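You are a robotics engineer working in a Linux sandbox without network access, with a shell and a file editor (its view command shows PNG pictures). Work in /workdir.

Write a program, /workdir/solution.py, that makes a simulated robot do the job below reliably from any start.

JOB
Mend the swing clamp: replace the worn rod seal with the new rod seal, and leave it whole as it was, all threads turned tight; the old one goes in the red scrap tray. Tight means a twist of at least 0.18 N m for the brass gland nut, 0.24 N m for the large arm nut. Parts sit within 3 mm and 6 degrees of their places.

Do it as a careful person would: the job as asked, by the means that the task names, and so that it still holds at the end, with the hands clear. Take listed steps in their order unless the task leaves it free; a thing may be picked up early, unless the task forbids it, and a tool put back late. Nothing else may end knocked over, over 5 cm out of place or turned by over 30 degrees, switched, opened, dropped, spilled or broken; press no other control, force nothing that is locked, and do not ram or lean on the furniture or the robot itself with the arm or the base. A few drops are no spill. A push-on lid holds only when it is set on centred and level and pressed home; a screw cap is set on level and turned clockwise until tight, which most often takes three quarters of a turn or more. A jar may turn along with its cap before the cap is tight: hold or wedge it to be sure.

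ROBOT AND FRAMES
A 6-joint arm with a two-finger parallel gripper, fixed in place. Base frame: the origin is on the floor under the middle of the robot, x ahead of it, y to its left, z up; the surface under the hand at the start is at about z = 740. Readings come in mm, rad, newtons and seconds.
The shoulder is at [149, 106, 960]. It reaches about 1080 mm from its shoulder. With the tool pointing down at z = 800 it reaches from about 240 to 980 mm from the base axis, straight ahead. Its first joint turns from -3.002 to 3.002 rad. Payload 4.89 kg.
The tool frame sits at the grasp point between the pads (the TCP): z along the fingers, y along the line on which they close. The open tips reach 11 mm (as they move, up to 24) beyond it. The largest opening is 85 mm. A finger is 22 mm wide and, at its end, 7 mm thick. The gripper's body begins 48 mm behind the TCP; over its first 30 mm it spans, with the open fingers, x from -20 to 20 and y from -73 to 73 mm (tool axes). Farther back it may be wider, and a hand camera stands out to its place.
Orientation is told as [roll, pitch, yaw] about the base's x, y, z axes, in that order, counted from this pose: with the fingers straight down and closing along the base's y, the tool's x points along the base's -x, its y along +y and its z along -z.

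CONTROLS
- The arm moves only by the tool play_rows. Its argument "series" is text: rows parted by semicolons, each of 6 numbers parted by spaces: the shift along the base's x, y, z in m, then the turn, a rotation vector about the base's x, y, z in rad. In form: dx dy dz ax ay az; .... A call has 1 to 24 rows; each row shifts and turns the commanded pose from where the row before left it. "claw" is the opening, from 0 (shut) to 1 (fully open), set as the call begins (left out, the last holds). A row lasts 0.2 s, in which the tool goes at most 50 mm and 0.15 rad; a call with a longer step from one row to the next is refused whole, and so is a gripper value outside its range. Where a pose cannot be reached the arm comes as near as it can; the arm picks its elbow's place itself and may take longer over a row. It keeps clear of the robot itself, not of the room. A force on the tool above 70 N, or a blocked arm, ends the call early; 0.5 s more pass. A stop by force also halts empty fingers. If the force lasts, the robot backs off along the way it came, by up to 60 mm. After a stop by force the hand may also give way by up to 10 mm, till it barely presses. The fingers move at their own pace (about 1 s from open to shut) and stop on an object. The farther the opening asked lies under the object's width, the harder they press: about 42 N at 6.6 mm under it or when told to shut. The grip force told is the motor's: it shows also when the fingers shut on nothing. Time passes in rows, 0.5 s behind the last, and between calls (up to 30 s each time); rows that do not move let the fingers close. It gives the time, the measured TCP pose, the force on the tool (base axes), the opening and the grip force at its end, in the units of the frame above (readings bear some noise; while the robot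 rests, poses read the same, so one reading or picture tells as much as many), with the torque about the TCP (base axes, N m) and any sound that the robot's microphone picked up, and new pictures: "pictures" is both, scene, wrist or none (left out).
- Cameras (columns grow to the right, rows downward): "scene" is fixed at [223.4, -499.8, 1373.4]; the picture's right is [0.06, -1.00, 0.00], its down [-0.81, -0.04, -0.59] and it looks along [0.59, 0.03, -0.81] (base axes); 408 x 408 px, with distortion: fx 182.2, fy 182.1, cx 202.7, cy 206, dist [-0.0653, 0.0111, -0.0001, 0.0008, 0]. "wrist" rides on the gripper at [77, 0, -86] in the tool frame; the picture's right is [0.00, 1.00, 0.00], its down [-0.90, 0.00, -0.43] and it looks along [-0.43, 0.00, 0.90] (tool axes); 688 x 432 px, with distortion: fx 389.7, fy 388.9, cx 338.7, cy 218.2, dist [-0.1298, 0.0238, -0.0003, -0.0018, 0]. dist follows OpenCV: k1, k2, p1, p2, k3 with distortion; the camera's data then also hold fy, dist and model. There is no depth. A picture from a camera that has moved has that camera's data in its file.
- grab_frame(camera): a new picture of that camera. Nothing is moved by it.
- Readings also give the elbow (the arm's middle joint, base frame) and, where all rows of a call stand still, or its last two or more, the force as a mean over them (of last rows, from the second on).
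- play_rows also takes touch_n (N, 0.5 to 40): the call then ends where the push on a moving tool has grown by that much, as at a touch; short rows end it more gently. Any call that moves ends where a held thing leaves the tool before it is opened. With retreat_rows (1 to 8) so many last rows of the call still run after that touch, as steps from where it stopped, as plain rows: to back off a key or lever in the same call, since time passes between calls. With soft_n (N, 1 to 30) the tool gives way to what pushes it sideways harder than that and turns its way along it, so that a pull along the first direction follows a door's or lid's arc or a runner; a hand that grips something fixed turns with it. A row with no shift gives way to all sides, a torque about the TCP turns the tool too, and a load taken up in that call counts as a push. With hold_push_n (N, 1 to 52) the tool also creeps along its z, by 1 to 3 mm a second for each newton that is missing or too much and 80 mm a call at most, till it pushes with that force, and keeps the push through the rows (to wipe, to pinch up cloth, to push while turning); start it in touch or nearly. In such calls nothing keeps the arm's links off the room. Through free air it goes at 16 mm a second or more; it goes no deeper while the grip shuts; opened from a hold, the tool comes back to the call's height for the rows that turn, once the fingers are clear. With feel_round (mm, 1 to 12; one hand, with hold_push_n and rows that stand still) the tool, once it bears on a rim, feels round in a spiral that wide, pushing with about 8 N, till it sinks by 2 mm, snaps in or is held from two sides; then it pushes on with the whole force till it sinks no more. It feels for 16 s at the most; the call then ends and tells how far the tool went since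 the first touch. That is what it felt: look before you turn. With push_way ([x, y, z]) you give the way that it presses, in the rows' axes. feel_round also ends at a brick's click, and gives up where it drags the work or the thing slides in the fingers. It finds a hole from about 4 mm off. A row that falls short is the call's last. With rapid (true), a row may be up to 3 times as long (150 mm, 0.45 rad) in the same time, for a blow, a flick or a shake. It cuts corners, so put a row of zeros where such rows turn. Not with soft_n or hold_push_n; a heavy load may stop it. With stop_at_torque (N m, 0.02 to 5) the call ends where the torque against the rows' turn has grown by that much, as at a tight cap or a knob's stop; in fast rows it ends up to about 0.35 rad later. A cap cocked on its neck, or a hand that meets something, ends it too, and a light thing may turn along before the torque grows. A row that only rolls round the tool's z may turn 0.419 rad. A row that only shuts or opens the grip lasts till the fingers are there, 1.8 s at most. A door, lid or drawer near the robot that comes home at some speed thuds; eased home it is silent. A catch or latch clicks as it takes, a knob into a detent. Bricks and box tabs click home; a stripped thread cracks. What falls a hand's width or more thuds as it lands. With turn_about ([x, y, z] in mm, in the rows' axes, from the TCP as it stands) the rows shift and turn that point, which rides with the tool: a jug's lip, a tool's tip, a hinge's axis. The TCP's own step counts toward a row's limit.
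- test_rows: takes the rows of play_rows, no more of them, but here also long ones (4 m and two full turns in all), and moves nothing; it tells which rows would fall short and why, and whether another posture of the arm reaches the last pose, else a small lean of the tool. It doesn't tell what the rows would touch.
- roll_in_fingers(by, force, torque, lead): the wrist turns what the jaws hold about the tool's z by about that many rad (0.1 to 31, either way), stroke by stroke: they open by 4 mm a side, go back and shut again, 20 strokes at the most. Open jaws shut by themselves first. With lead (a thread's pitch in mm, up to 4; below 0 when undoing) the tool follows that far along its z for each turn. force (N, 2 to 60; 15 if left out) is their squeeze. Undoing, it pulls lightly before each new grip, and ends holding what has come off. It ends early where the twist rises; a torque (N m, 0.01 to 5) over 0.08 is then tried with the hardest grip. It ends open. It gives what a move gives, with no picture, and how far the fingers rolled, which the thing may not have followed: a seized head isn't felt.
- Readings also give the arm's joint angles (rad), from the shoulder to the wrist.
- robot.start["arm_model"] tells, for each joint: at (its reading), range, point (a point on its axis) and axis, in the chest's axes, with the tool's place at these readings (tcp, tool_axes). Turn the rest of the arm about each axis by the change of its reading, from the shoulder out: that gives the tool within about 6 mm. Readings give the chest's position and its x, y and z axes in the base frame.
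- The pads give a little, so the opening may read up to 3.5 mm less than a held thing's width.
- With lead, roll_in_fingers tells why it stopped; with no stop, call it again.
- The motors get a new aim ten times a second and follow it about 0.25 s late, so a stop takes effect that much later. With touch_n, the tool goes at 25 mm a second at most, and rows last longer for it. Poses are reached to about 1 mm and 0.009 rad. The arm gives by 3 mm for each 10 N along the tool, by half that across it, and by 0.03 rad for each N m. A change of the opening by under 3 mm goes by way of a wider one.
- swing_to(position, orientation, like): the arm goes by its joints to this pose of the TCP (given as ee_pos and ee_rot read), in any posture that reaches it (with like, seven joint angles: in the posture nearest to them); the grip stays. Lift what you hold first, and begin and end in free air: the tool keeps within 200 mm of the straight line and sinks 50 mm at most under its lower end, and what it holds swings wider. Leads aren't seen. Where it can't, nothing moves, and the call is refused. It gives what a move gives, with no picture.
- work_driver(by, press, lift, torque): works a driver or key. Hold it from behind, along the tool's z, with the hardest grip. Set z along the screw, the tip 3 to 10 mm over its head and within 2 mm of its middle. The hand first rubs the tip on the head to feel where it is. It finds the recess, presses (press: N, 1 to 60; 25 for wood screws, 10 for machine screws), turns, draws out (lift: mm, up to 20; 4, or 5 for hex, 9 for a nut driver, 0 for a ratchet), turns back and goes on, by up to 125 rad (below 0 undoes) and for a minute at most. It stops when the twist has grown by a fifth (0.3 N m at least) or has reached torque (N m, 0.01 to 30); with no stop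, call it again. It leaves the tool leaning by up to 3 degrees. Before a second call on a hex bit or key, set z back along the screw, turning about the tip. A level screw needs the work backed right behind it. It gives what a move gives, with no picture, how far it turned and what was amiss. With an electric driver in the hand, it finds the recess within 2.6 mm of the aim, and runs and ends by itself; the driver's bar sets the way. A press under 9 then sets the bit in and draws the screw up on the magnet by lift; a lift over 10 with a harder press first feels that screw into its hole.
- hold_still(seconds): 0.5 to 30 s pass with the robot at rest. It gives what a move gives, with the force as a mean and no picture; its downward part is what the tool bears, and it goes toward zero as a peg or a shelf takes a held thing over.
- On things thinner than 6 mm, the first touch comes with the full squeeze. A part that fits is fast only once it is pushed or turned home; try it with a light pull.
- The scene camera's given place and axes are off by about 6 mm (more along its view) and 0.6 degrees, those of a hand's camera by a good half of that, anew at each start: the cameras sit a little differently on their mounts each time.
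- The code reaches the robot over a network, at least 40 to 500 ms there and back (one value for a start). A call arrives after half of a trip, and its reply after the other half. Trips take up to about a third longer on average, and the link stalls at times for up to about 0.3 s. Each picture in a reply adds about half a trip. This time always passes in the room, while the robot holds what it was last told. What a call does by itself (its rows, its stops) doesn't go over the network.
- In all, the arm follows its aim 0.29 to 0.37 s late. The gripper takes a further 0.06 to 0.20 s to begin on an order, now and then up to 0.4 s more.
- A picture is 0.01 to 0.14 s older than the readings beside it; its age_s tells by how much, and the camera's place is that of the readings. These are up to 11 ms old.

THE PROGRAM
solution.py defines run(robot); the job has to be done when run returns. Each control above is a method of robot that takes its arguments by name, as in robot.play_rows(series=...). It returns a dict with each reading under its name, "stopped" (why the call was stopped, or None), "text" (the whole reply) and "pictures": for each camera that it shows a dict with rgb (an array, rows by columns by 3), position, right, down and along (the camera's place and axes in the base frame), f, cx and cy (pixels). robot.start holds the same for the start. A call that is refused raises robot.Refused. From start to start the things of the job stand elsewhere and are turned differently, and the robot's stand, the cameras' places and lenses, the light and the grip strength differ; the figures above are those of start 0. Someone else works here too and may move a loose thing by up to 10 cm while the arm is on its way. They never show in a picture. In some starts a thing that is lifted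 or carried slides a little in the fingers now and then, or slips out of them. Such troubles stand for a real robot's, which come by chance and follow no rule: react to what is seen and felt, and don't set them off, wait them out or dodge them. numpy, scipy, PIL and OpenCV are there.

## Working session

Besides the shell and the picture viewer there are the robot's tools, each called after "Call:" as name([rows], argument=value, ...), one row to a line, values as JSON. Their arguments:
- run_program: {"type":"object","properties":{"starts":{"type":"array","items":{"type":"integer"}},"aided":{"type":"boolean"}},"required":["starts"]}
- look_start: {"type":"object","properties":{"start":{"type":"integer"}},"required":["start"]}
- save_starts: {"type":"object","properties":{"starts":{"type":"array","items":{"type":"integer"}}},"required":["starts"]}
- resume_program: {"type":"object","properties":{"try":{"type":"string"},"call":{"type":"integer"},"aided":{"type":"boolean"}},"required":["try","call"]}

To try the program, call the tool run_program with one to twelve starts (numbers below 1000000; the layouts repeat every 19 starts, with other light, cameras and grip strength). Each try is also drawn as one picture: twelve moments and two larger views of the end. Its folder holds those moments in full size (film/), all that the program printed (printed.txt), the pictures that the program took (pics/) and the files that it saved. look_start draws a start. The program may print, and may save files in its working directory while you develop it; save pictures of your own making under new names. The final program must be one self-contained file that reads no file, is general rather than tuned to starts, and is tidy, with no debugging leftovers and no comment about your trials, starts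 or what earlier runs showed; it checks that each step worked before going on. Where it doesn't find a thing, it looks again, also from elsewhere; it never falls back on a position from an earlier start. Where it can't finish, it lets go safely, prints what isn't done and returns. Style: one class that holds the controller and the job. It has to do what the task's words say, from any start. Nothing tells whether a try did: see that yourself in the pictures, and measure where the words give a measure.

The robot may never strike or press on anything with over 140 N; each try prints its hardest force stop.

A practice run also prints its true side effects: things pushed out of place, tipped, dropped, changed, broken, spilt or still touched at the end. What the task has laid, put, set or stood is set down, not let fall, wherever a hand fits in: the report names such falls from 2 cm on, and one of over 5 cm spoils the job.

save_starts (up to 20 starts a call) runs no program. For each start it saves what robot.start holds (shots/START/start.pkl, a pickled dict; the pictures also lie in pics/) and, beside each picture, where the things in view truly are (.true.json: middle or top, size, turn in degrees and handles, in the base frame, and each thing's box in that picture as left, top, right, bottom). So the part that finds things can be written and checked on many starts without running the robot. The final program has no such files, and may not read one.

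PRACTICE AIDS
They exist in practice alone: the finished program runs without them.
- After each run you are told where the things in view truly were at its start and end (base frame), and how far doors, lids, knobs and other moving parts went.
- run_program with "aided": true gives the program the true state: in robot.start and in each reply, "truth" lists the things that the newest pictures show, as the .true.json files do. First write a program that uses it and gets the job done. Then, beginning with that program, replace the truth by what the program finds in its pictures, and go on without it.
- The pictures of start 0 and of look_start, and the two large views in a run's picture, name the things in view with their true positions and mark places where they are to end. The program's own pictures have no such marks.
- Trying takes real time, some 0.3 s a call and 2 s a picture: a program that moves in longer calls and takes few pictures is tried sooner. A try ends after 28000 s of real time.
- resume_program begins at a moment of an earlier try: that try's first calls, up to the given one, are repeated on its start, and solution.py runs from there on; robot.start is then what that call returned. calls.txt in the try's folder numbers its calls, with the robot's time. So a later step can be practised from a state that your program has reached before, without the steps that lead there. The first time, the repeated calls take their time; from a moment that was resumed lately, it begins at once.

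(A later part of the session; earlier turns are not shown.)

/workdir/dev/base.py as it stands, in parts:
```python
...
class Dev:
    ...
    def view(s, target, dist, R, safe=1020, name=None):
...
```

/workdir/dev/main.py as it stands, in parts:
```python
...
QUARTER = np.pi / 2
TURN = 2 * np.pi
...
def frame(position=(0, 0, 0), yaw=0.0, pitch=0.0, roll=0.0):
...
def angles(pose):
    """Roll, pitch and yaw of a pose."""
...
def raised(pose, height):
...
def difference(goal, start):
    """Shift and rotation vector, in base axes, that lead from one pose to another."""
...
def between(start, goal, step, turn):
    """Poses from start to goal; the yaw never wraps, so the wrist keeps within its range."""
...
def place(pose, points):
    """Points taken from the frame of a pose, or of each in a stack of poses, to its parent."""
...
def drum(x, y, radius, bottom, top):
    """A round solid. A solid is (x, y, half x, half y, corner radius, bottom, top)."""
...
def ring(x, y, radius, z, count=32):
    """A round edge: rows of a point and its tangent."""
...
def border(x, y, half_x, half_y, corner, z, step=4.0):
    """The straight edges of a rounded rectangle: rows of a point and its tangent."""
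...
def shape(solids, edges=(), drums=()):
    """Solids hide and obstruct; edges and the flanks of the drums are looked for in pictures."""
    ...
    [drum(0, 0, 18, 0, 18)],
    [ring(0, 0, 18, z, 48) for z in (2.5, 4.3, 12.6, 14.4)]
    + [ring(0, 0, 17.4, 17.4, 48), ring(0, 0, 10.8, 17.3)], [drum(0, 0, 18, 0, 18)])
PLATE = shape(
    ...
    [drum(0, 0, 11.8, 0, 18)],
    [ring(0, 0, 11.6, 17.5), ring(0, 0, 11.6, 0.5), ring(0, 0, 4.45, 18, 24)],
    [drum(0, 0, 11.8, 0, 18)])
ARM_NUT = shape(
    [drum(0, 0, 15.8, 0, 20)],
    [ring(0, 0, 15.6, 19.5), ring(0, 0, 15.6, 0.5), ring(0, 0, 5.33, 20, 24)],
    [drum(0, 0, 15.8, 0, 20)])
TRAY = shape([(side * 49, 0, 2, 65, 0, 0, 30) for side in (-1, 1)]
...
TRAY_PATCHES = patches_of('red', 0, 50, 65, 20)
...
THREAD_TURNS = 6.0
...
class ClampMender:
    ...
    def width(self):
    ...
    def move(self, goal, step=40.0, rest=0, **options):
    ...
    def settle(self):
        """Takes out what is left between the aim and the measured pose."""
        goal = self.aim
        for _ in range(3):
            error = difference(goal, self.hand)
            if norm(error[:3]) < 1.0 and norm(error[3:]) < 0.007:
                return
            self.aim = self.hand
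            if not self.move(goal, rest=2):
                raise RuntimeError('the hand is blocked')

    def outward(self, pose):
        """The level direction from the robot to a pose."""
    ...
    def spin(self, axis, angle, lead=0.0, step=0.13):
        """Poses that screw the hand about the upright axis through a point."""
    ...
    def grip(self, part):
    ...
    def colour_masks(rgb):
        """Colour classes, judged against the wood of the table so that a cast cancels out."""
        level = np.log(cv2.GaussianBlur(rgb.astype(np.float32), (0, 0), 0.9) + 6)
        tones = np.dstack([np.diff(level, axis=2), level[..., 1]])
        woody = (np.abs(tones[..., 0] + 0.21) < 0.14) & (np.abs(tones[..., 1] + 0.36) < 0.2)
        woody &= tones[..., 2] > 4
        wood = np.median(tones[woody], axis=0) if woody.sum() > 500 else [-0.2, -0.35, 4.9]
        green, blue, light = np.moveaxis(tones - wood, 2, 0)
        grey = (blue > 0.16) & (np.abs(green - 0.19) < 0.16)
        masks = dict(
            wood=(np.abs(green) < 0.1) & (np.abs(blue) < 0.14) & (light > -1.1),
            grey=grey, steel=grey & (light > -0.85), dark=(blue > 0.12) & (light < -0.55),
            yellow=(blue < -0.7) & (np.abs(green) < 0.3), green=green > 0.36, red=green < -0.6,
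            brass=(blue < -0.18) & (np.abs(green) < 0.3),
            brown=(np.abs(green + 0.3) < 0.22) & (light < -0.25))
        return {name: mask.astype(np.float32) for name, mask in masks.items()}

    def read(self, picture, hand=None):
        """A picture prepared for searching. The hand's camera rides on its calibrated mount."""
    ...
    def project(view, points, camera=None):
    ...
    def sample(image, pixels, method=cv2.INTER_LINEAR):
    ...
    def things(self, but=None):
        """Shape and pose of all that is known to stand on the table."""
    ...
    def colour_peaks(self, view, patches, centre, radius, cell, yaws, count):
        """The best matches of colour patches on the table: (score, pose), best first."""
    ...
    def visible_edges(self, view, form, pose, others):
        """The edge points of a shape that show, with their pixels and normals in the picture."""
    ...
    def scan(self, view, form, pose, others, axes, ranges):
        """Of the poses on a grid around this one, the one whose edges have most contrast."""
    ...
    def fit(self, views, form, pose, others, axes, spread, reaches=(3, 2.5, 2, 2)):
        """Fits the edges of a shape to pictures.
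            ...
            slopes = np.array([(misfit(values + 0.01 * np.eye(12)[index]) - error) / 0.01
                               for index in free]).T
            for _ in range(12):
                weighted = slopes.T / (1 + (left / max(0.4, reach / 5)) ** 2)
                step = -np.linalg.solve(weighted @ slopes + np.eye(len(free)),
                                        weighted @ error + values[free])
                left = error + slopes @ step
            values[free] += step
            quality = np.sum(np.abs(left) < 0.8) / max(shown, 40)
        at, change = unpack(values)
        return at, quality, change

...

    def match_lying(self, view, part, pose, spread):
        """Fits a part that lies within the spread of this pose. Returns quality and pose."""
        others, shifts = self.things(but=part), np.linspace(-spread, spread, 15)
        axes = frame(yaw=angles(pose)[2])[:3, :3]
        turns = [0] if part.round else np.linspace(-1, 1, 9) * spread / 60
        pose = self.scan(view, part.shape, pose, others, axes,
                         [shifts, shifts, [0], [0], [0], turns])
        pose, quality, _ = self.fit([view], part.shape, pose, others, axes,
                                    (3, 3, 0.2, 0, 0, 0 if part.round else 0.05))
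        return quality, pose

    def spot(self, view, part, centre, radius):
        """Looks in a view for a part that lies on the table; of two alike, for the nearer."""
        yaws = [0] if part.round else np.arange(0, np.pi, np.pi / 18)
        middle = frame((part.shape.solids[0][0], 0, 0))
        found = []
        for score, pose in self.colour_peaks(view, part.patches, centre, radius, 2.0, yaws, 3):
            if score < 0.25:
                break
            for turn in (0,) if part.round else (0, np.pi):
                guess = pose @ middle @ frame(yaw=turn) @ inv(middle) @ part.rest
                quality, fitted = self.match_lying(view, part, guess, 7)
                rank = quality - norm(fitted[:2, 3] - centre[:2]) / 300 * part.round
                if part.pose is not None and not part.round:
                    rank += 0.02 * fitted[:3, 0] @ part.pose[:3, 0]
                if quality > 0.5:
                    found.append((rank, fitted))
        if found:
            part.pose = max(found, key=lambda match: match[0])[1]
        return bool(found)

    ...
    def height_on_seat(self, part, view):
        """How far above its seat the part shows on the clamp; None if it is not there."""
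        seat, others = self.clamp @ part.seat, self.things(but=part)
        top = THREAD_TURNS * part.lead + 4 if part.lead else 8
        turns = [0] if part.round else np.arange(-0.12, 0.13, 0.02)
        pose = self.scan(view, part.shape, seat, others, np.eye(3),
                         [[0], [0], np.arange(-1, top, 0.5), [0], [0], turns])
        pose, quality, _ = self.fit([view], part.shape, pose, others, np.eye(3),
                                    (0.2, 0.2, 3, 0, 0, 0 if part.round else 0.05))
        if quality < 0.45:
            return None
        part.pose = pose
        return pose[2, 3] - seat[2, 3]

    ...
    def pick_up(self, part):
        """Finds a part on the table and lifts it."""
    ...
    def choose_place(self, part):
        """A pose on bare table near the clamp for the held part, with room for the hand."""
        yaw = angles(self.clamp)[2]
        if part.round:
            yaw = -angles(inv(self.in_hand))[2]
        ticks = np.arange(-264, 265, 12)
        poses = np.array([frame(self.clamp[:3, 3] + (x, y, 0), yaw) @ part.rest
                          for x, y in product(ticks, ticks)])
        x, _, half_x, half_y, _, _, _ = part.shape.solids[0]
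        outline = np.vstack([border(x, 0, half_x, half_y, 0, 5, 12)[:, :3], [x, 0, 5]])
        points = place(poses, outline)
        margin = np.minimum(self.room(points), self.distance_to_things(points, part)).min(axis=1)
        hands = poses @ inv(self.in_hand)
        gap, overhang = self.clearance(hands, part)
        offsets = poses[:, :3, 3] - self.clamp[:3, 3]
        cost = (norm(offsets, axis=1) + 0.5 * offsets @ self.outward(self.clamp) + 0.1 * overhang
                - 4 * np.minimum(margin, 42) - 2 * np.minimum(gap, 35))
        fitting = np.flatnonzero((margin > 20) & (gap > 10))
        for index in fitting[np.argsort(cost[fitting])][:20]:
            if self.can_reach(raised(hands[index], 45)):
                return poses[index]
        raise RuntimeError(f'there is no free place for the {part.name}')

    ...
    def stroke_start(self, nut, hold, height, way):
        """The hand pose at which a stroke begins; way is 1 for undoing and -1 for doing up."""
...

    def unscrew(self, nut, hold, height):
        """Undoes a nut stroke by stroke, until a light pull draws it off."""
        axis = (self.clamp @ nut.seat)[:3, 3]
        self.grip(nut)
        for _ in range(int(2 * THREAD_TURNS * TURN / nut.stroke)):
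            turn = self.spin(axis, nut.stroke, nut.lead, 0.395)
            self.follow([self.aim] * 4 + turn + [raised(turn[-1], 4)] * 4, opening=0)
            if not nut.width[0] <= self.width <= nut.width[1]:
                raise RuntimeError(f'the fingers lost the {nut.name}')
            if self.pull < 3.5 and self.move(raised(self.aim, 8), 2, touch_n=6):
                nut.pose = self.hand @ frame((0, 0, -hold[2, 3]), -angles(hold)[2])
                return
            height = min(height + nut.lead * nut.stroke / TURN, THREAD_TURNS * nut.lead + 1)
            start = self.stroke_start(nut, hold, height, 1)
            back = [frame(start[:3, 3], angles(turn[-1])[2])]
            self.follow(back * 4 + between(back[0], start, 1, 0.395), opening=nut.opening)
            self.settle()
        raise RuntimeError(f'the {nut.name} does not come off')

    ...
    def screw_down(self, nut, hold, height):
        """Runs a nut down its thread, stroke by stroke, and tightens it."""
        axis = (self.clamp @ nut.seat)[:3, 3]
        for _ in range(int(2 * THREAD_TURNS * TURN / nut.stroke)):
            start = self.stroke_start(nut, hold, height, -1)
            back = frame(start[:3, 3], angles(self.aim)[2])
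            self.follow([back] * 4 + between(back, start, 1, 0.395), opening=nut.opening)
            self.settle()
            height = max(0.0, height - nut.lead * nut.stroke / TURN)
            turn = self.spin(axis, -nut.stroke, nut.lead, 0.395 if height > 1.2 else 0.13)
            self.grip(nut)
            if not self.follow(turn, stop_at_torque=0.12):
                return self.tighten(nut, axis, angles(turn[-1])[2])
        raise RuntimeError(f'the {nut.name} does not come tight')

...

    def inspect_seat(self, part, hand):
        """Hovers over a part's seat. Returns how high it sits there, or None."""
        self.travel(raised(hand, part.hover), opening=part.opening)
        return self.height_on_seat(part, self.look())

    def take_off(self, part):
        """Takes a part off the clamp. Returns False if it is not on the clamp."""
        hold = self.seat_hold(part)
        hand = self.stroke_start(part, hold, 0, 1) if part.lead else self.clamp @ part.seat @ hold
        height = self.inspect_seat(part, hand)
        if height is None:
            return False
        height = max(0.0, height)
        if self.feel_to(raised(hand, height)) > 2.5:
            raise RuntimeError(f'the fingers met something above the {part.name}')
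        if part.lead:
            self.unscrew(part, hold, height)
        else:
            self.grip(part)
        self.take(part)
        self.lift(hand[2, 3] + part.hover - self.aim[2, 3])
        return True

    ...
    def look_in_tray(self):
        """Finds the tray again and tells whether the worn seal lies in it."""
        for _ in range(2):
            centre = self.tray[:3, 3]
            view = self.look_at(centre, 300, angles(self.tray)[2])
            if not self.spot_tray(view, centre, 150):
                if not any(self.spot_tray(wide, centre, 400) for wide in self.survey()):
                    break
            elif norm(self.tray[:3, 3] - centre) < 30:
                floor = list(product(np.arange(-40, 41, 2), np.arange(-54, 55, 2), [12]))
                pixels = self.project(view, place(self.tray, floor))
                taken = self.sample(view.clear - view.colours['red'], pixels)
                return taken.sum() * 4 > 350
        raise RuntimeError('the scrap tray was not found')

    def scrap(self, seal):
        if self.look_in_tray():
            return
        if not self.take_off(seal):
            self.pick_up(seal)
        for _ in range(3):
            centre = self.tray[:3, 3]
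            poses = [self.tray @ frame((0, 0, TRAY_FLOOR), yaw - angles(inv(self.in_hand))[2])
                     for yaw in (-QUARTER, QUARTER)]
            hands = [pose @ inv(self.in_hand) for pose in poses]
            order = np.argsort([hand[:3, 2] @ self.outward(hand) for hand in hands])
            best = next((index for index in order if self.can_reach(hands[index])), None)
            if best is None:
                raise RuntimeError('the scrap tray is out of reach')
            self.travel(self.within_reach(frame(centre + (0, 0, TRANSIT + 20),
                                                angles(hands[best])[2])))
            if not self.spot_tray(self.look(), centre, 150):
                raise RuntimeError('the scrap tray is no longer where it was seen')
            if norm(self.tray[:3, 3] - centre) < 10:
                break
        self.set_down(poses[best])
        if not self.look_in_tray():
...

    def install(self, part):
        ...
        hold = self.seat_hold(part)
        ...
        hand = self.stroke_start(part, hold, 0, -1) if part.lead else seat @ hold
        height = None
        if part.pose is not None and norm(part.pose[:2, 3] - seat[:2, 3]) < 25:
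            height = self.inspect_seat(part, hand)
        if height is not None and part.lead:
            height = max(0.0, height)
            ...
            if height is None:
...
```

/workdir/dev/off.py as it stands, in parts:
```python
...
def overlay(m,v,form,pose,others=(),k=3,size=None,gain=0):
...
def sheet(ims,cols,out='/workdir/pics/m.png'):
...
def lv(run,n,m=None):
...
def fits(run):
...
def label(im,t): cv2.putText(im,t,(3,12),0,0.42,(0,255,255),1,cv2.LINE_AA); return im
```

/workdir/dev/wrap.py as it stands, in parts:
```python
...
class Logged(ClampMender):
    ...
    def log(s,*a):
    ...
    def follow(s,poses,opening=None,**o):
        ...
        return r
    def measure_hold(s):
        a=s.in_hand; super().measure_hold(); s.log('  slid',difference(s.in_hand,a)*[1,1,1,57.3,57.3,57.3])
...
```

```bash
cd /workdir/dev; cat > tones.py <<'EOF'
from off import *
def tones(rgb):
    level = np.log(cv2.GaussianBlur(rgb.astype(np.float32), (0, 0), 0.9) + 6)
    t = np.dstack([np.diff(level, axis=2), level[..., 1]])
    woody = (np.abs(t[..., 0] + 0.21) < 0.14) & (np.abs(t[..., 1] + 0.36) < 0.2) & (t[..., 2] > 4)
    return t-np.median(t[woody],axis=0)
def stat(m,v,P):
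    x=m.sample(tones(v.rgb),m.project(v,P)); return ' '.join(str(np.percentile(x[:,i],[5,50,95])) for i in range(3))
if __name__=='__main__':
    R='020_start0'
    for n in (8,9,13,22,30,36,42):
        m,v=lv(R,n); tr=m.tray if m.tray is not None else frame((810,20,740))
        print(n,'tray',stat(m,v,place(tr,list(product(range(-40,41,4),range(-54,55,4),[4])))), m.colour_peaks(v,TRAY_PATCHES,tr[:3,3],150,3.0,np.arange(-QUARTER, QUARTER, np.pi / 24), 1)[0][0])
    for n,who,name,pose,q in fits(R):
        if name in('whole',) or q==0: continue
        m,v=lv(R,n); r,z={'SEAL':(14,18),'GLAND_NUT':(8,18),'ARM_NUT':(10,20),'PLATE':(18,18),'ARM':(11,16)}[name]
        print(n,who[:8],name,'%.2f'%q,stat(m,v,place(pose,ring(0,0,r,z)[:,:3])))
EOF
python3 tones.py
```

```text
8 tray [-1.01 -0.94 -0.7 ] [0.1  0.2  0.26] [-1.19 -0.93 -0.81] 1.0406122
9 tray [-0.82 -0.74  0.  ] [0.   0.24 0.26] [-1.1 -0.7  0. ] 1.0335786
13 tray [-1.   -0.86 -0.71] [0.13 0.22 0.27] [-1.37 -0.9  -0.81] 1.049989
22 tray [-0.9  -0.82 -0.7 ] [0.21 0.24 0.27] [-1.2  -0.72 -0.57] 1.1193166
30 tray [-0.63 -0.57 -0.37] [0.27 0.28 0.31] [-0.75 -0.43 -0.36] 0.44946778
36 tray [-0.63 -0.57 -0.37] [0.26 0.28 0.3 ] [-0.75 -0.43 -0.36] 0.44899797
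42 tray [-0.64 -0.58 -0.41] [0.26 0.28 0.3 ] [-0.91 -0.43 -0.36] 0.46048307
8 match_ly SEAL 0.81 [0.18 1.07 1.13] [-0.34 -0.32  0.13] [-1.22  0.03  0.07]
11 height_o ARM_NUT 0.55 [0.2  0.2  0.21] [0.32 0.33 0.34] [-0.64 -0.53 -0.32]
13 height_o ARM 0.98 [-0.01 -0.01  0.19] [-1.55 -1.27  0.26] [-0.11  0.1   0.15]
15 height_o GLAND_NUT 0.60 [-0.02 -0.01 -0.01] [-0.61 -0.59 -0.57] [0.2  0.25 0.33]
17 height_o GLAND_NUT 0.58 [-0.02 -0.01 -0.01] [-0.6  -0.59 -0.57] [0.23 0.27 0.31]
19 height_o PLATE 0.98 [0.11 0.19 0.2 ] [0.17 0.34 0.35] [-0.19  0.16  0.34]
23 height_o SEAL 0.41 [-0.17 -0.14  0.22] [-0.07  0.02  0.33] [-1.08 -0.6   0.03]
25 match_ly SEAL 0.50 [-0.49 -0.09  0.  ] [-0.46 -0.17  0.  ] [-2.1  -0.44  0.  ]
25 match_ly SEAL 0.49 [-0.5  -0.16 -0.06] [-0.5  -0.26 -0.13] [-1.98 -0.83 -0.2 ]
26 match_ly SEAL 0.43 [-0.36 -0.13 -0.01] [-0.13 -0.04  0.15] [-2.61 -0.96 -0.39]
26 match_ly SEAL 0.51 [-0.38 -0.11 -0.05] [-0.14 -0.07  0.06] [-2.57 -0.83 -0.3 ]
27 match_ly SEAL 0.48 [-0.42 -0.13 -0.  ] [-0.32 -0.14 -0.04] [-1.95 -0.79 -0.02]
29 height_o SEAL 0.61 [-0.18 -0.14  0.22] [-0.05  0.03  0.34] [-1.05 -0.6   0.  ]
33 height_o SEAL 0.34 [0.01 0.19 0.23] [0.06 0.32 0.35] [-1.6  -0.24  0.39]
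34 match_ly SEAL 0.75 [-0.19 -0.17 -0.14] [-0.04 -0.01  0.03] [-0.45 -0.36 -0.32]
34 match_ly SEAL 0.54 [-0.27 -0.08 -0.05] [-0.19 -0.08  0.24] [-2.75 -0.86 -0.43]
34 match_ly SEAL 0.48 [-0.25 -0.08 -0.04] [-0.19 -0.08  0.28] [-2.58 -0.91 -0.38]
35 match_ly SEAL 0.71 [-0.18 -0.15 -0.11] [-0.03 -0.    0.04] [-0.64 -0.57 -0.5 ]
39 height_o SEAL 0.39 [0.01 0.19 0.24] [0.03 0.31 0.36] [-1.56 -0.25  0.39]
40 match_ly SEAL 0.70 [-0.19 -0.17 -0.15] [-0.06 -0.02  0.02] [-0.4  -0.33 -0.29]
41 match_ly SEAL 0.69 [-0.18 -0.16 -0.13] [-0.05 -0.02  0.02] [-0.55 -0.43 -0.38]
```

```bash
cd /workdir/dev; cp main.py main_v1.py; python3 - <<'EOF'
s=open('main.py').read()
def rep(a,b,n=1):
    global s
    assert s.count(a)==n,(a,s.count(a)); s=s.replace(a,b)
rep("""    [ring(0, 0, 18, z, 48) for z in (2.5, 4.3, 12.6, 14.4)]
    + [ring(0, 0, 17.4, 17.4, 48), ring(0, 0, 10.8, 17.3)], [drum(0, 0, 18, 0, 18)])""",
"""    [ring(0, 0, 18, z, 40) for z in (2.6, 4.4, 12.7, 14.6)]
    + [ring(0, 0, 16.9, 18, 48), ring(0, 0, 11.2, 18, 40)], [drum(0, 0, 18, 0, 18)])""")
rep("""    [ring(0, 0, 11.6, 17.5), ring(0, 0, 11.6, 0.5), ring(0, 0, 4.45, 18, 24)],
    [drum(0, 0, 11.8, 0, 18)])""","""    [ring(0, 0, 11, 18), ring(0, 0, 11.5, 3), ring(0, 0, 4.8, 18, 24)], [drum(0, 0, 11.7, 2, 18)])""")
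rep("""    [ring(0, 0, 15.6, 19.5), ring(0, 0, 15.6, 0.5), ring(0, 0, 5.33, 20, 24)],
    [drum(0, 0, 15.8, 0, 20)])""","""    [ring(0, 0, 14.8, 20), ring(0, 0, 15.5, 3), ring(0, 0, 5.7, 20, 24)], [drum(0, 0, 15.7, 2, 20)])""")
rep("""green=green > 0.36, red=green < -0.6,
            brass=(blue < -0.18) & (np.abs(green) < 0.3),
            brown=(np.abs(green + 0.3) < 0.22) & (light < -0.25))""","""green=green > 0.36,
            red=(green < -0.25) & (green - blue < -0.45),
            brass=(blue < -0.18) & (np.abs(green) < 0.3),
            brown=(green < -0.07) & (np.abs(blue) < 0.15) & (np.abs(light + 0.75) < 0.65))""")
open('main.py','w').write(s)
EOF
cat > refit.py <<'EOF'
from off import *
import main
R=sys.argv[1]; ims=[]
for n,who,name,pose,q in fits(R):
    if name=='whole' or q==0: continue
    m,v=lv(R,n); form=getattr(main,name); oth=[(f,p) for f,p in m.things() if not(f is form and norm(p[:3,3]-pose[:3,3])<40)]
    part=min([p for p in m.parts if p.shape is form],key=lambda p:norm((m.clamp@p.seat-pose)[:3,3]))
    if who=='height_on_seat':
        seat=m.clamp@part.seat; top=THREAD_TURNS*part.lead+4 if part.lead else 8
        p=m.scan(v,form,seat,oth,np.eye(3),[[0],[0],np.arange(-1,top,.5),[0],[0],[0]]); p,q2,_=m.fit([v],form,p,oth,np.eye(3),(.5,.5,3,0,0,0 if part.round else .05))
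    else: p,q2,_=m.fit([v],form,pose,oth,np.eye(3),(3,3,.2,0,0,0))
    print(n,who,name,'%.2f -> %.2f'%(q,q2),pose[:3,3],p[:3,3])
    ims.append(label(overlay(m,v,form,p,oth,size=320),'v%d %s q%.2f'%(n,who[:8],q2)))
sheet(ims,5,'/workdir/pics/m2.png')
EOF
python3 refit.py 020_start0; python3 t3.py 2>&1 | tail -14
```

```text
8 match_lying SEAL 0.81 -> 0.59 [ 805.24 -371.84  739.27] [ 805.36 -371.97  739.28]
11 height_on_seat ARM_NUT 0.55 -> 0.79 [ 789.78 -220.25  882.22] [ 789.92 -220.17  882.64]
13 height_on_seat ARM 0.98 -> 1.00 [ 789.53 -220.34  866.52] [ 789.3  -220.39  866.88]
15 height_on_seat GLAND_NUT 0.60 -> 0.73 [ 789.75 -266.14  823.94] [ 789.67 -266.15  823.38]
17 height_on_seat GLAND_NUT 0.58 -> 0.78 [ 789.76 -174.36  823.32] [ 789.92 -174.44  823.19]
19 height_on_seat PLATE 0.98 -> 0.99 [ 789.88 -220.08  805.64] [ 789.91 -219.94  805.9 ]
23 height_on_seat SEAL 0.41 -> 0.69 [ 789.6  -220.19  801.28] [ 789.59 -219.77  800.61]
25 match_lying SEAL 0.50 -> 0.52 [718.94 177.6  739.27] [718.77 176.97 739.27]
25 match_lying SEAL 0.49 -> 0.55 [770.74 187.22 739.27] [771.28 188.27 739.28]
26 match_lying SEAL 0.43 -> 0.42 [525.47 -83.04 739.27] [525.65 -83.46 739.27]
26 match_lying SEAL 0.51 -> 0.54 [382.32 -79.58 739.26] [383.   -79.46 739.26]
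27 match_lying SEAL 0.48 -> 0.42 [377.66 -81.44 739.25] [377.89 -81.54 739.23]
29 height_on_seat SEAL 0.61 -> 0.68 [ 789.6  -220.12  800.08] [ 789.44 -219.75  800.6 ]
33 height_on_seat SEAL 0.34 -> 0.37 [ 789.76 -220.19  799.96] [ 789.53 -220.3   799.24]
34 match_lying SEAL 0.75 -> 0.66 [ 600.15 -356.99  739.26] [ 600.46 -356.94  739.26]
34 match_lying SEAL 0.54 -> 0.49 [ 521.7  -246.38  739.26] [ 521.6  -246.54  739.26]
34 match_lying SEAL 0.48 -> 0.41 [ 521.97 -296.77  739.27] [ 521.92 -297.78  739.27]
35 match_lying SEAL 0.71 -> 0.89 [ 600.22 -355.7   739.36] [ 600.29 -356.    739.38]
39 height_on_seat SEAL 0.39 -> 0.31 [ 789.72 -220.18  799.86] [ 789.31 -220.11  799.32]
40 match_lying SEAL 0.70 -> 0.53 [727.88 -87.71 739.28] [728.04 -87.59 739.3 ]
41 match_lying SEAL 0.69 -> 0.86 [729.12 -87.87 739.37] [728.86 -87.88 739.39]
1 2.14 True [0.63, 0.73] [-0.3  -0.28 -0.35] yaw -0.0002 [ 0.54 -0.35 -2.3 ] [ 0.52  7.79 -6.86] 1.7
2 2.14 True [0.67, 0.69] [-0.24 -0.59 -0.77] yaw -0.0016 [ 2.45 -1.79 -0.19] [-4.52 -2.43  1.  ] 1.4
3 2.14 True [0.72, 0.75] [ 0.04 -0.17 -0.39] yaw -0.0027 [1.05 3.44 2.06] [8.21 0.22 1.7 ] 1.5
4 2.14 True [0.69, 0.76] [-0.11 -0.16  0.22] yaw -0.0021 [2.28 3.12 0.06] [-7.89  2.96  3.85] 1.4
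5 2.14 True [0.72, 0.78] [ 0.12 -0.18 -0.41] yaw -0.0028 [ 1.93 -1.97  0.59] [ 2.5  -3.48 -1.84] 1.6
6 2.13 True [0.74, 0.78] [-0.35 -0.26 -0.54] yaw 0.0006 [ 1.77 -0.69 -0.55] [2.48 6.34 0.2 ] 1.7
7 2.13 True [0.76, 0.76] [ 0.04 -0.51 -0.1 ] yaw -0.0042 [-0.46 -1.18 -1.09] [-2.08 -7.29  2.89] 1.6
8 2.14 True [0.64, 0.75] [-0.1  -0.25 -0.51] yaw 0.0004 [1.22 3.1  1.86] [-5.78  6.53  4.58] 1.5
9 2.13 True [0.69, 0.73] [ 0.3  -0.15 -0.07] yaw -0.0020 [-4.14  1.39  4.27] [-1.52 -3.2  -0.78] 1.7
10 2.13 True [0.71, 0.74] [-0.03 -0.4   0.11] yaw -0.0032 [-1.07 -2.22  5.19] [-2.94 -2.15  5.33] 1.5
11 2.13 True [0.69, 0.77] [-0.1  -0.31 -0.71] yaw 0.0004 [ 1.69  1.23 -0.82] [-7.35  4.11  2.13] 1.7
12 2.14 True [0.75, 0.79] [ 0.   -0.27 -0.17] yaw 0.0011 [-5.5   0.48 -3.51] [-3.93 -0.04  4.67] 1.5
```

View /workdir/pics/m2.png

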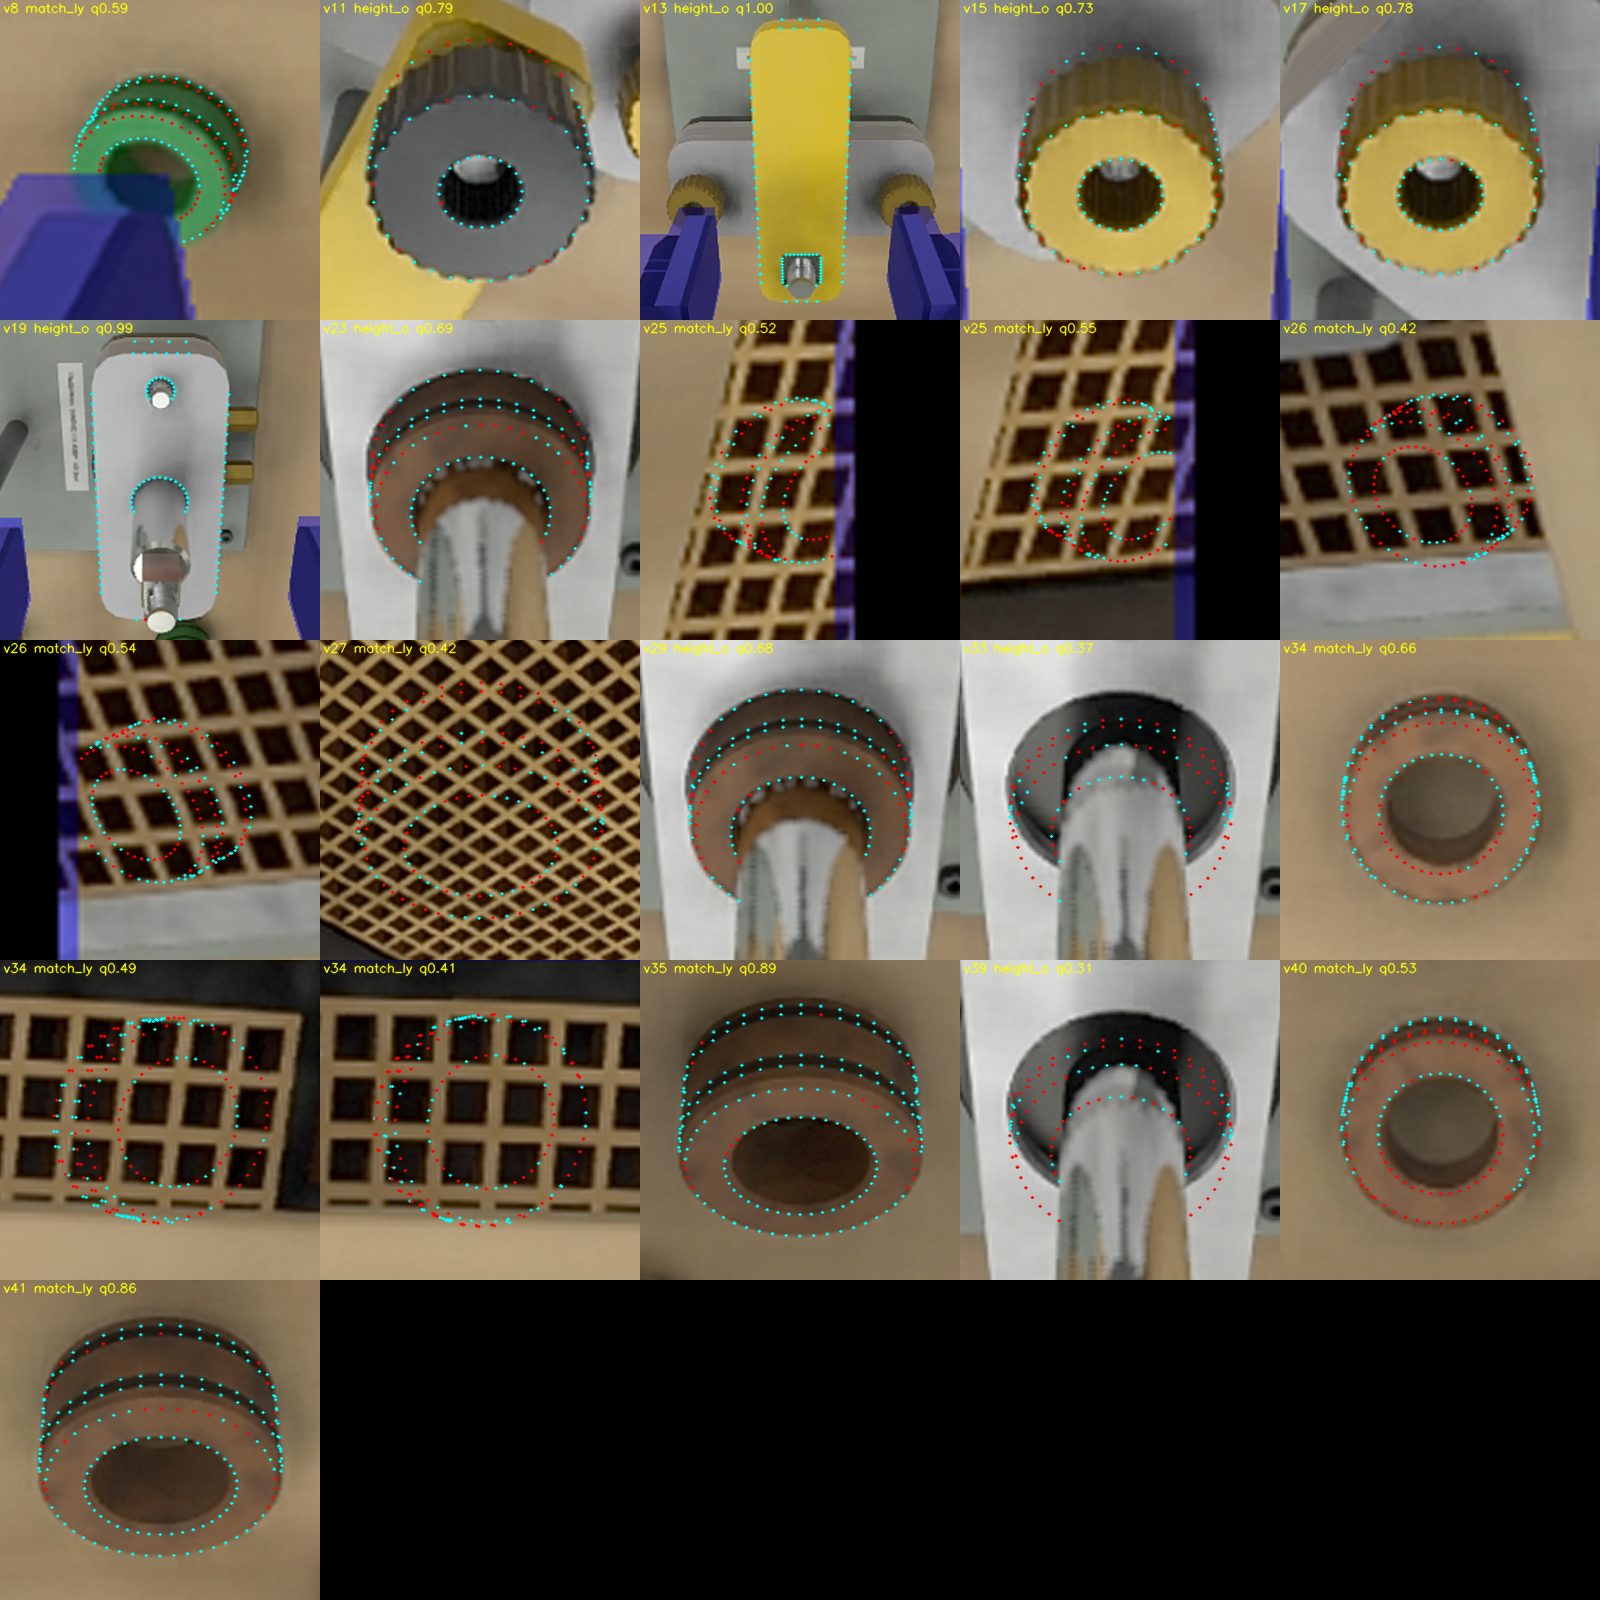

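```bash
cd /workdir/dev; python3 - <<'EOF'
s=open('main.py').read()
def rep(a,b,n=1):
    global s
    assert s.count(a)==n,(a,s.count(a)); s=s.replace(a,b)
rep("ring(0, 0, 11.5, 3), ring(0, 0, 4.8, 18, 24)], [drum(0, 0, 11.7, 2, 18)])","ring(0, 0, 11.5, 4.5), ring(0, 0, 4.8, 18, 24)],\n    [drum(0, 0, 11.7, 3, 18)])")
rep("ring(0, 0, 15.5, 3), ring(0, 0, 5.7, 20, 24)], [drum(0, 0, 15.7, 2, 20)])","ring(0, 0, 15.5, 4.5), ring(0, 0, 5.7, 20, 24)],\n    [drum(0, 0, 15.7, 3, 20)])")
rep("quality = np.sum(np.abs(left) < 0.8) / max(shown, 40)","quality = np.sum(np.abs(left) < 1.0) / max(shown, 40)")
rep("""        for _ in range(3):
            error = difference(goal, self.hand)
            if norm(error[:3]) < 1.0 and norm(error[3:]) < 0.007:
                return
""","""        for _ in range(2):
            error = difference(goal, self.hand)
            if norm(error[:3]) < 1.4 and norm(error[3:]) < 0.012:
                return
""")
rep("""    def match_lying(self, view, part, pose, spread):
""","""    def colour_share(self, view, colour, points, pose, others):
        \"\"\"Of these edge points at a pose, the share of those in sight that have the colour.\"\"\"
        _, pixels, _ = self.visible_edges(view, shape([], [points]), pose, others)
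        return self.sample(view.colours[colour], pixels).mean() if len(pixels) else 0.0

    def shows_colour(self, view, part, pose, others):
        x, _, half_x, half_y, _, _, top = part.shape.solids[0]
        face = ring(x, 0, 0.76 * min(half_x, half_y), top)
        return self.colour_share(view, part.colour, face, pose, others)

    def match_lying(self, view, part, pose, spread):
""")
rep("""                                    (3, 3, 0.2, 0, 0, 0 if part.round else 0.05))
        return quality, pose
""","""                                    (3, 3, 0.2, 0, 0, 0 if part.round else 0.05))
        x, _, half_x, half_y, _, _, _ = part.shape.solids[0]
        around = border(x, 0, half_x + 8, half_y + 8, 6, 0)
        wood = self.colour_share(view, 'wood', around, pose, [(part.shape, pose), *others])
        colour = self.shows_colour(view, part, pose, others)
        return quality * min(1.0, 0.2 + wood) * min(1.0, 0.6 + 0.5 * colour), pose
""")
rep("""                if quality > 0.5:
                    found.append""","""                if quality > 0.52:
                    found.append""")
rep("""                                    (0.2, 0.2, 3, 0, 0, 0 if part.round else 0.05))
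        if quality < 0.45:
            return None""","""                                    (0.5, 0.5, 3, 0, 0, 0 if part.round else 0.05))
        if quality + 0.3 * self.shows_colour(view, part, pose, others) < 0.65:
            return None""")
rep("""        self.grip(nut)
        for _ in range(int(2 * THREAD_TURNS * TURN / nut.stroke)):
            turn = self.spin(axis, nut.stroke, nut.lead, 0.395)
            self.follow([self.aim] * 4 + turn + [raised(turn[-1], 4)] * 4, opening=0)
            if not nut.width[0] <= self.width <= nut.width[1]:
                raise RuntimeError(f'the fingers lost the {nut.name}')
            if self.pull < 3.5 and self.move(raised(self.aim, 8), 2, touch_n=6):
                nut.pose = self.hand @ frame((0, 0, -hold[2, 3]), -angles(hold)[2])
                return
            height = min(height + nut.lead * nut.stroke / TURN, THREAD_TURNS * nut.lead + 1)
            start = self.stroke_start(nut, hold, height, 1)
            back = [frame(start[:3, 3], angles(turn[-1])[2])]
            self.follow(back * 4 + between(back[0], start, 1, 0.395), opening=nut.opening)
            self.settle()
""","""        self.grip(nut)
        for _ in range(int(2 * THREAD_TURNS * TURN / nut.stroke)):
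            height = min(height + nut.lead * nut.stroke / TURN, THREAD_TURNS * nut.lead + 1)
            nearly_off = height > THREAD_TURNS * nut.lead - 2.5
            turn = self.spin(axis, nut.stroke, nut.lead, 0.395)
            tug = [raised(turn[-1], 4)] * (4 if nearly_off else 0)
            self.follow([self.aim] * 4 + turn + tug, opening=0)
            if not nut.width[0] <= self.width <= nut.width[1]:
                raise RuntimeError(f'the fingers lost the {nut.name}')
            if nearly_off and self.pull < 3.5 and self.move(raised(self.aim, 8), 2, touch_n=6):
                nut.pose = self.hand @ frame((0, 0, -hold[2, 3]), -angles(hold)[2])
                return
            self.swing_back(nut, self.stroke_start(nut, hold, height, 1))
""")
rep("""    def unscrew(self, nut, hold, height):
""","""    def swing_back(self, nut, start):
        \"\"\"Opens the fingers around a nut and turns the hand to the start of the next stroke.\"\"\"
        back = frame(start[:3, 3], angles(self.aim)[2])
        self.follow([back] * 4 + between(back, start, 1, 0.395), opening=nut.opening)

    def unscrew(self, nut, hold, height):
""")
rep("""            start = self.stroke_start(nut, hold, height, -1)
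            back = frame(start[:3, 3], angles(self.aim)[2])
            self.follow([back] * 4 + between(back, start, 1, 0.395), opening=nut.opening)
            self.settle()
""","""            self.swing_back(nut, self.stroke_start(nut, hold, height, -1))
""")
rep("""    def inspect_seat(self, part, hand):
        \"\"\"Hovers over a part's seat. Returns how high it sits there, or None.\"\"\"
        self.travel""","""    def inspect_seat(self, part, hand):
        \"\"\"Hovers over the seat of a part that may be on it. Returns how high it sits, or None.\"\"\"
        if part.pose is None or norm((part.pose - self.clamp @ part.seat)[:2, 3]) > 40:
            return None
        self.travel""")
rep("""        if self.look_in_tray():
            return
        if not self.take_off(seal):
            self.pick_up(seal)
""","""        if not self.take_off(seal):
            if self.look_in_tray():
                return
            self.pick_up(seal)
""")
rep("""        height = None
        if part.pose is not None and norm(part.pose[:2, 3] - seat[:2, 3]) < 25:
            height = self.inspect_seat(part, hand)
""","""        height = self.inspect_seat(part, hand)
""")
rep("""+ 0.5 * offsets @ self.outward(self.clamp) + 0.1 * overhang""","""+ 0.1 * overhang
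                + np.maximum(offsets @ self.outward(self.clamp), -60)""")
open('main.py','w').write(s)

s=open('wrap.py').read()
s=s.replace("""    def measure_hold(s):""","""    def colour_share(s,view,colour,*a):
        r=super().colour_share(view,colour,*a); s.log('      share',colour,'%.2f'%r); return r
    def measure_hold(s):""")
open('wrap.py','w').write(s)
EOF
cat > respot.py <<'EOF'
from off import *
import main
R=sys.argv[1]
for n,who,name,pose,q in fits(R):
    if who!='match_lying' or q==0: continue
    m,v=lv(R,n); part=m.new_seal if n==8 else m.worn_seal
    q2,p=m.match_lying(v,part,pose,3); print(n,'%.2f -> %.2f'%(q,q2),p[:3,3])
for n in (30,36,42,22):
    m,v=lv(R,n); print(n,m.colour_peaks(v,TRAY_PATCHES,m.tray[:3,3],150,3.0,np.arange(-QUARTER, QUARTER, np.pi / 24), 1)[0])
EOF
python3 respot.py 020_start0; python3 refit.py 020_start0 | grep height; sed -n '/def choose_place/,/def set_down/p' main.py
```

```text
8 0.81 -> 0.75 [ 805.38 -371.94  739.28]
25 0.50 -> 0.30 [718.65 176.73 739.27]
25 0.49 -> 0.18 [771.81 189.47 739.28]
26 0.43 -> 0.26 [525.36 -83.07 739.27]
26 0.51 -> 0.19 [380.76 -79.99 739.27]
27 0.48 -> 0.20 [376.59 -82.07 739.31]
34 0.75 -> 0.73 [ 600.46 -356.94  739.26]
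34 0.54 -> 0.33 [ 521.64 -246.63  739.26]
34 0.48 -> 0.36 [ 522.01 -297.98  739.27]
35 0.71 -> 0.91 [ 600.29 -356.01  739.38]
40 0.70 -> 0.67 [727.8  -87.56 739.29]
41 0.69 -> 0.90 [728.86 -87.88 739.39]
30 (np.float32(1.1087694), array([[  1.  ,  -0.  ,   0.  , 807.72],
       [  0.  ,   1.  ,   0.  ,  16.81],
       [  0.  ,   0.  ,   1.  , 739.27],
       [  0.  ,   0.  ,   0.  ,   1.  ]]))
36 (np.float32(1.1157398), array([[  1.  ,  -0.  ,   0.  , 807.72],
       [  0.  ,   1.  ,   0.  ,  16.81],
       [  0.  ,   0.  ,   1.  , 739.27],
       [  0.  ,   0.  ,   0.  ,   1.  ]]))
42 (np.float32(1.1100571), array([[  1.  ,  -0.  ,   0.  , 807.72],
       [  0.  ,   1.  ,   0.  ,  16.81],
       [  0.  ,   0.  ,   1.  , 739.27],
       [  0.  ,   0.  ,   0.  ,   1.  ]]))
22 (np.float32(1.143805), array([[  1.  ,  -0.  ,   0.  , 810.72],
       [  0.  ,   1.  ,   0.  ,  16.81],
       [  0.  ,   0.  ,   1.  , 739.27],
       [  0.  ,   0.  ,   0.  ,   1.  ]]))
11 height_on_seat ARM_NUT 0.55 -> 0.88 [ 789.78 -220.25  882.22] [ 789.8  -220.23  882.52]
13 height_on_seat ARM 0.98 -> 1.00 [ 789.53 -220.34  866.52] [ 789.3  -220.39  866.88]
15 height_on_seat GLAND_NUT 0.60 -> 0.87 [ 789.75 -266.14  823.94] [ 789.66 -266.16  823.45]
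17 height_on_seat GLAND_NUT 0.58 -> 0.93 [ 789.76 -174.36  823.32] [ 789.88 -174.44  823.19]
19 height_on_seat PLATE 0.98 -> 0.99 [ 789.88 -220.08  805.64] [ 789.91 -219.94  805.9 ]
23 height_on_seat SEAL 0.41 -> 0.74 [ 789.6  -220.19  801.28] [ 789.59 -219.77  800.61]
29 height_on_seat SEAL 0.61 -> 0.73 [ 789.6  -220.12  800.08] [ 789.44 -219.75  800.6 ]
33 height_on_seat SEAL 0.34 -> 0.41 [ 789.76 -220.19  799.96] [ 789.53 -220.3   799.24]
39 height_on_seat SEAL 0.39 -> 0.39 [ 789.72 -220.18  799.86] [ 789.31 -220.11  799.32]
    def choose_place(self, part):
        """A pose on bare table near the clamp for the held part, with room for the hand."""
        yaw = angles(self.clamp)[2]
        if part.round:
            yaw = -angles(inv(self.in_hand))[2]
        ticks = np.arange(-264, 265, 12)
        poses = np.array([frame(self.clamp[:3, 3] + (x, y, 0), yaw) @ part.rest
                          for x, y in product(ticks, ticks)])
        x, _, half_x, half_y, _, _, _ = part.shape.solids[0]
        outline = np.vstack([border(x, 0, half_x, half_y, 0, 5, 12)[:, :3], [x, 0, 5]])
        points = place(poses, outline)
        margin = np.minimum(self.room(points), self.distance_to_things(points, part)).min(axis=1)
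        hands = poses @ inv(self.in_hand)
        gap, overhang = self.clearance(hands, part)
        offsets = poses[:, :3, 3] - self.clamp[:3, 3]
        cost = (norm(offsets, axis=1) + 0.1 * overhang
                + np.maximum(offsets @ self.outward(self.clamp), -60)
                - 4 * np.minimum(margin, 42) - 2 * np.minimum(gap, 35))
        fitting = np.flatnonzero((margin > 20) & (gap > 10))
        for index in fitting[np.argsort(cost[fitting])][:20]:
            if self.can_reach(raised(hands[index], 45)):
                return poses[index]
        raise RuntimeError(f'there is no free place for the {part.name}')

    def set_down(self, pose):
```

```bash
cd /workdir/dev; python3 - <<'EOF'
s=open('main.py').read()
def rep(a,b,n=1):
    global s
    assert s.count(a)==n,(a,s.count(a)); s=s.replace(a,b)
rep("""        found = []
        for score, pose in self.colour_peaks(view, part.patches, centre, radius, 2.0, yaws, 3):
            if score < 0.25:
                break
""","""        twins = [other.pose for other in self.parts
                 if other is not part and other.name == part.name and other.pose is not None]
        found = []
        for score, pose in self.colour_peaks(view, part.patches, centre, radius, 2.0, yaws, 4):
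            if score < 0.25 or any(norm((pose - twin)[:3, 3]) < 15 for twin in twins):
                continue
""")
open('main.py','w').write(s)
EOF
cd ..; cat dev/main.py dev/wrap.py > solution.py; python3 -c "import solution"
```

```text
(no output)
```

Call:
run_program(starts=[0,1,2,5], aided=true)

```text
start 0: the program ran to its end; ended at 1545 s after 753 calls; force stops 0; side effects: none; picture: runs/021_start0/film.png
truly, at the start (base frame, mm): new rod seal middle [806.0, -373.0, 749.0], turned 136.0 degrees; gland plate middle [790.0, -220.0, 815.0], turned -90.0 degrees; clamp arm middle [755.0, -220.0, 871.0], turned -90.0 degrees; brass gland nut middle [790.0, -174.0, 833.0], turned -90.0 degrees; brass gland nut middle [790.0, -266.0, 833.0], turned -90.0 degrees; large arm nut middle [790.0, -220.0, 893.0], turned -90.0 degrees; scrap top [810.0, 20.0, 744.0], turned -90.0 degrees
truly, at the end (base frame, mm): gland plate middle [790.0, -220.0, 815.0], turned -89.0 degrees; clamp arm middle [755.0, -220.0, 871.0], turned -91.0 degrees; brass gland nut middle [790.0, -174.0, 833.0], turned -43.0 degrees; brass gland nut middle [790.0, -266.0, 833.0], turned -109.0 degrees; large arm nut middle [790.0, -220.0, 893.0], turned -110.0 degrees; worn rod seal middle [811.0, 23.0, 753.0], turned 91.0 degrees; scrap top [810.0, 20.0, 744.0], turned -90.0 degrees; red scrap tray middle [810.0, 20.0, 755.0], turned -90.0 degrees
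The brass gland nut is tightened to 0.29 N m.
The brass gland nut is tightened to 0.27 N m.
The large arm nut is tightened to 0.41 N m.
The clamp is mended.

start 1: the program ran to its end; ended at 1583 s after 825 calls; force stops 0; side effects: none; picture: runs/021_start1/film.png
truly, at the start (base frame, mm): new rod seal middle [609.0, -425.0, 749.0], turned 53.0 degrees; gland plate middle [790.0, -320.0, 815.0], turned -90.0 degrees; clamp arm middle [755.0, -320.0, 871.0], turned -90.0 degrees; brass gland nut middle [790.0, -274.0, 833.0], turned -90.0 degrees; brass gland nut middle [790.0, -366.0, 833.0], turned -90.0 degrees; large arm nut middle [790.0, -320.0, 893.0], turned -90.0 degrees; scrap top [810.0, -80.0, 744.0], turned -90.0 degrees
truly, at the end (base frame, mm): gland plate middle [790.0, -321.0, 815.0], turned -90.0 degrees; clamp arm middle [664.0, -178.0, 748.0], turned -90.0 degrees; brass gland nut middle [790.0, -274.0, 833.0], turned -113.0 degrees; brass gland nut middle [790.0, -366.0, 833.0], turned -112.0 degrees; large arm nut middle [634.0, -272.0, 750.0], turned 158.0 degrees; worn rod seal middle [812.0, -81.0, 753.0], turned -89.0 degrees; scrap top [810.0, -80.0, 744.0], turned -90.0 degrees; red scrap tray middle [810.0, -80.0, 755.0], turned -90.0 degrees; leaflet middle [1028.0, -238.0, 873.0], turned -99.0 degrees
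The brass gland nut is tightened to 0.29 N m.
Setback: the brass gland nut sits badly in the fingers.
The brass gland nut is tightened to 0.27 N m.
Setback: the clamp arm does not go down to its seat.
Setback: something is in the way of the clamp arm.
Setback: something is in the way of the clamp arm.
Setback: something is in the way of the clamp arm.
Setback: something is in the way of the clamp arm.
Stopped, as 5 attempts failed. Not done: fit the clamp arm; fit the large arm nut; see that the worn rod seal is still in the tray.

start 2: the program ran to its end; ended at 1485 s after 790 calls; force stops 0; side effects: none; picture: runs/021_start2/film.png
truly, at the start (base frame, mm): new rod seal middle [716.0, -309.0, 749.0], turned 76.0 degrees; gland plate middle [890.0, -270.0, 815.0], turned -90.0 degrees; clamp arm middle [855.0, -270.0, 871.0], turned -90.0 degrees; brass gland nut middle [890.0, -224.0, 833.0], turned -90.0 degrees; brass gland nut middle [890.0, -316.0, 833.0], turned -90.0 degrees; large arm nut middle [890.0, -270.0, 893.0], turned -90.0 degrees; scrap top [910.0, -30.0, 744.0], turned -90.0 degrees
truly, at the end (base frame, mm): gland plate middle [890.0, -270.0, 815.0], turned -90.0 degrees; clamp arm middle [855.0, -269.0, 871.0], turned -92.0 degrees; brass gland nut middle [890.0, -224.0, 833.0], turned -155.0 degrees; brass gland nut middle [890.0, -316.0, 833.0], turned -105.0 degrees; large arm nut middle [890.0, -270.0, 893.0], turned -107.0 degrees; worn rod seal middle [912.0, -32.0, 753.0], turned -89.0 degrees; scrap top [910.0, -30.0, 744.0], turned -90.0 degrees; red scrap tray middle [910.0, -30.0, 755.0], turned -90.0 degrees
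The brass gland nut is tightened to 0.29 N m.
The brass gland nut is tightened to 0.27 N m.
Setback: the clamp arm sits badly in the fingers.
The large arm nut is tightened to 0.35 N m.
The clamp is mended.

start 5: the program ran to its end; ended at 1639 s after 830 calls; force stops 0; side effects: none; picture: runs/021_start5/film.png
truly, at the start (base frame, mm): new rod seal middle [720.0, -409.0, 749.0], turned -91.0 degrees; gland plate middle [890.0, -320.0, 815.0], turned -90.0 degrees; clamp arm middle [855.0, -320.0, 871.0], turned -90.0 degrees; brass gland nut middle [890.0, -274.0, 833.0], turned -90.0 degrees; brass gland nut middle [890.0, -366.0, 833.0], turned -90.0 degrees; large arm nut middle [890.0, -320.0, 893.0], turned -90.0 degrees; scrap top [910.0, -80.0, 744.0], turned -90.0 degrees
truly, at the end (base frame, mm): gland plate middle [890.0, -320.0, 815.0], turned -89.0 degrees; clamp arm middle [855.0, -319.0, 871.0], turned -92.0 degrees; brass gland nut middle [890.0, -274.0, 833.0], turned -111.0 degrees; brass gland nut middle [890.0, -366.0, 833.0], turned -139.0 degrees; large arm nut middle [890.0, -320.0, 893.0], turned -110.0 degrees; worn rod seal middle [912.0, -81.0, 753.0], turned -90.0 degrees; scrap top [910.0, -80.0, 744.0], turned -90.0 degrees; red scrap tray middle [910.0, -80.0, 755.0], turned -90.0 degrees
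Setback: the gland plate sits badly in the fingers.
The brass gland nut is tightened to 0.22 N m.
The brass gland nut is tightened to 0.26 N m.
The large arm nut is tightened to 0.40 N m.
The clamp is mended.
```

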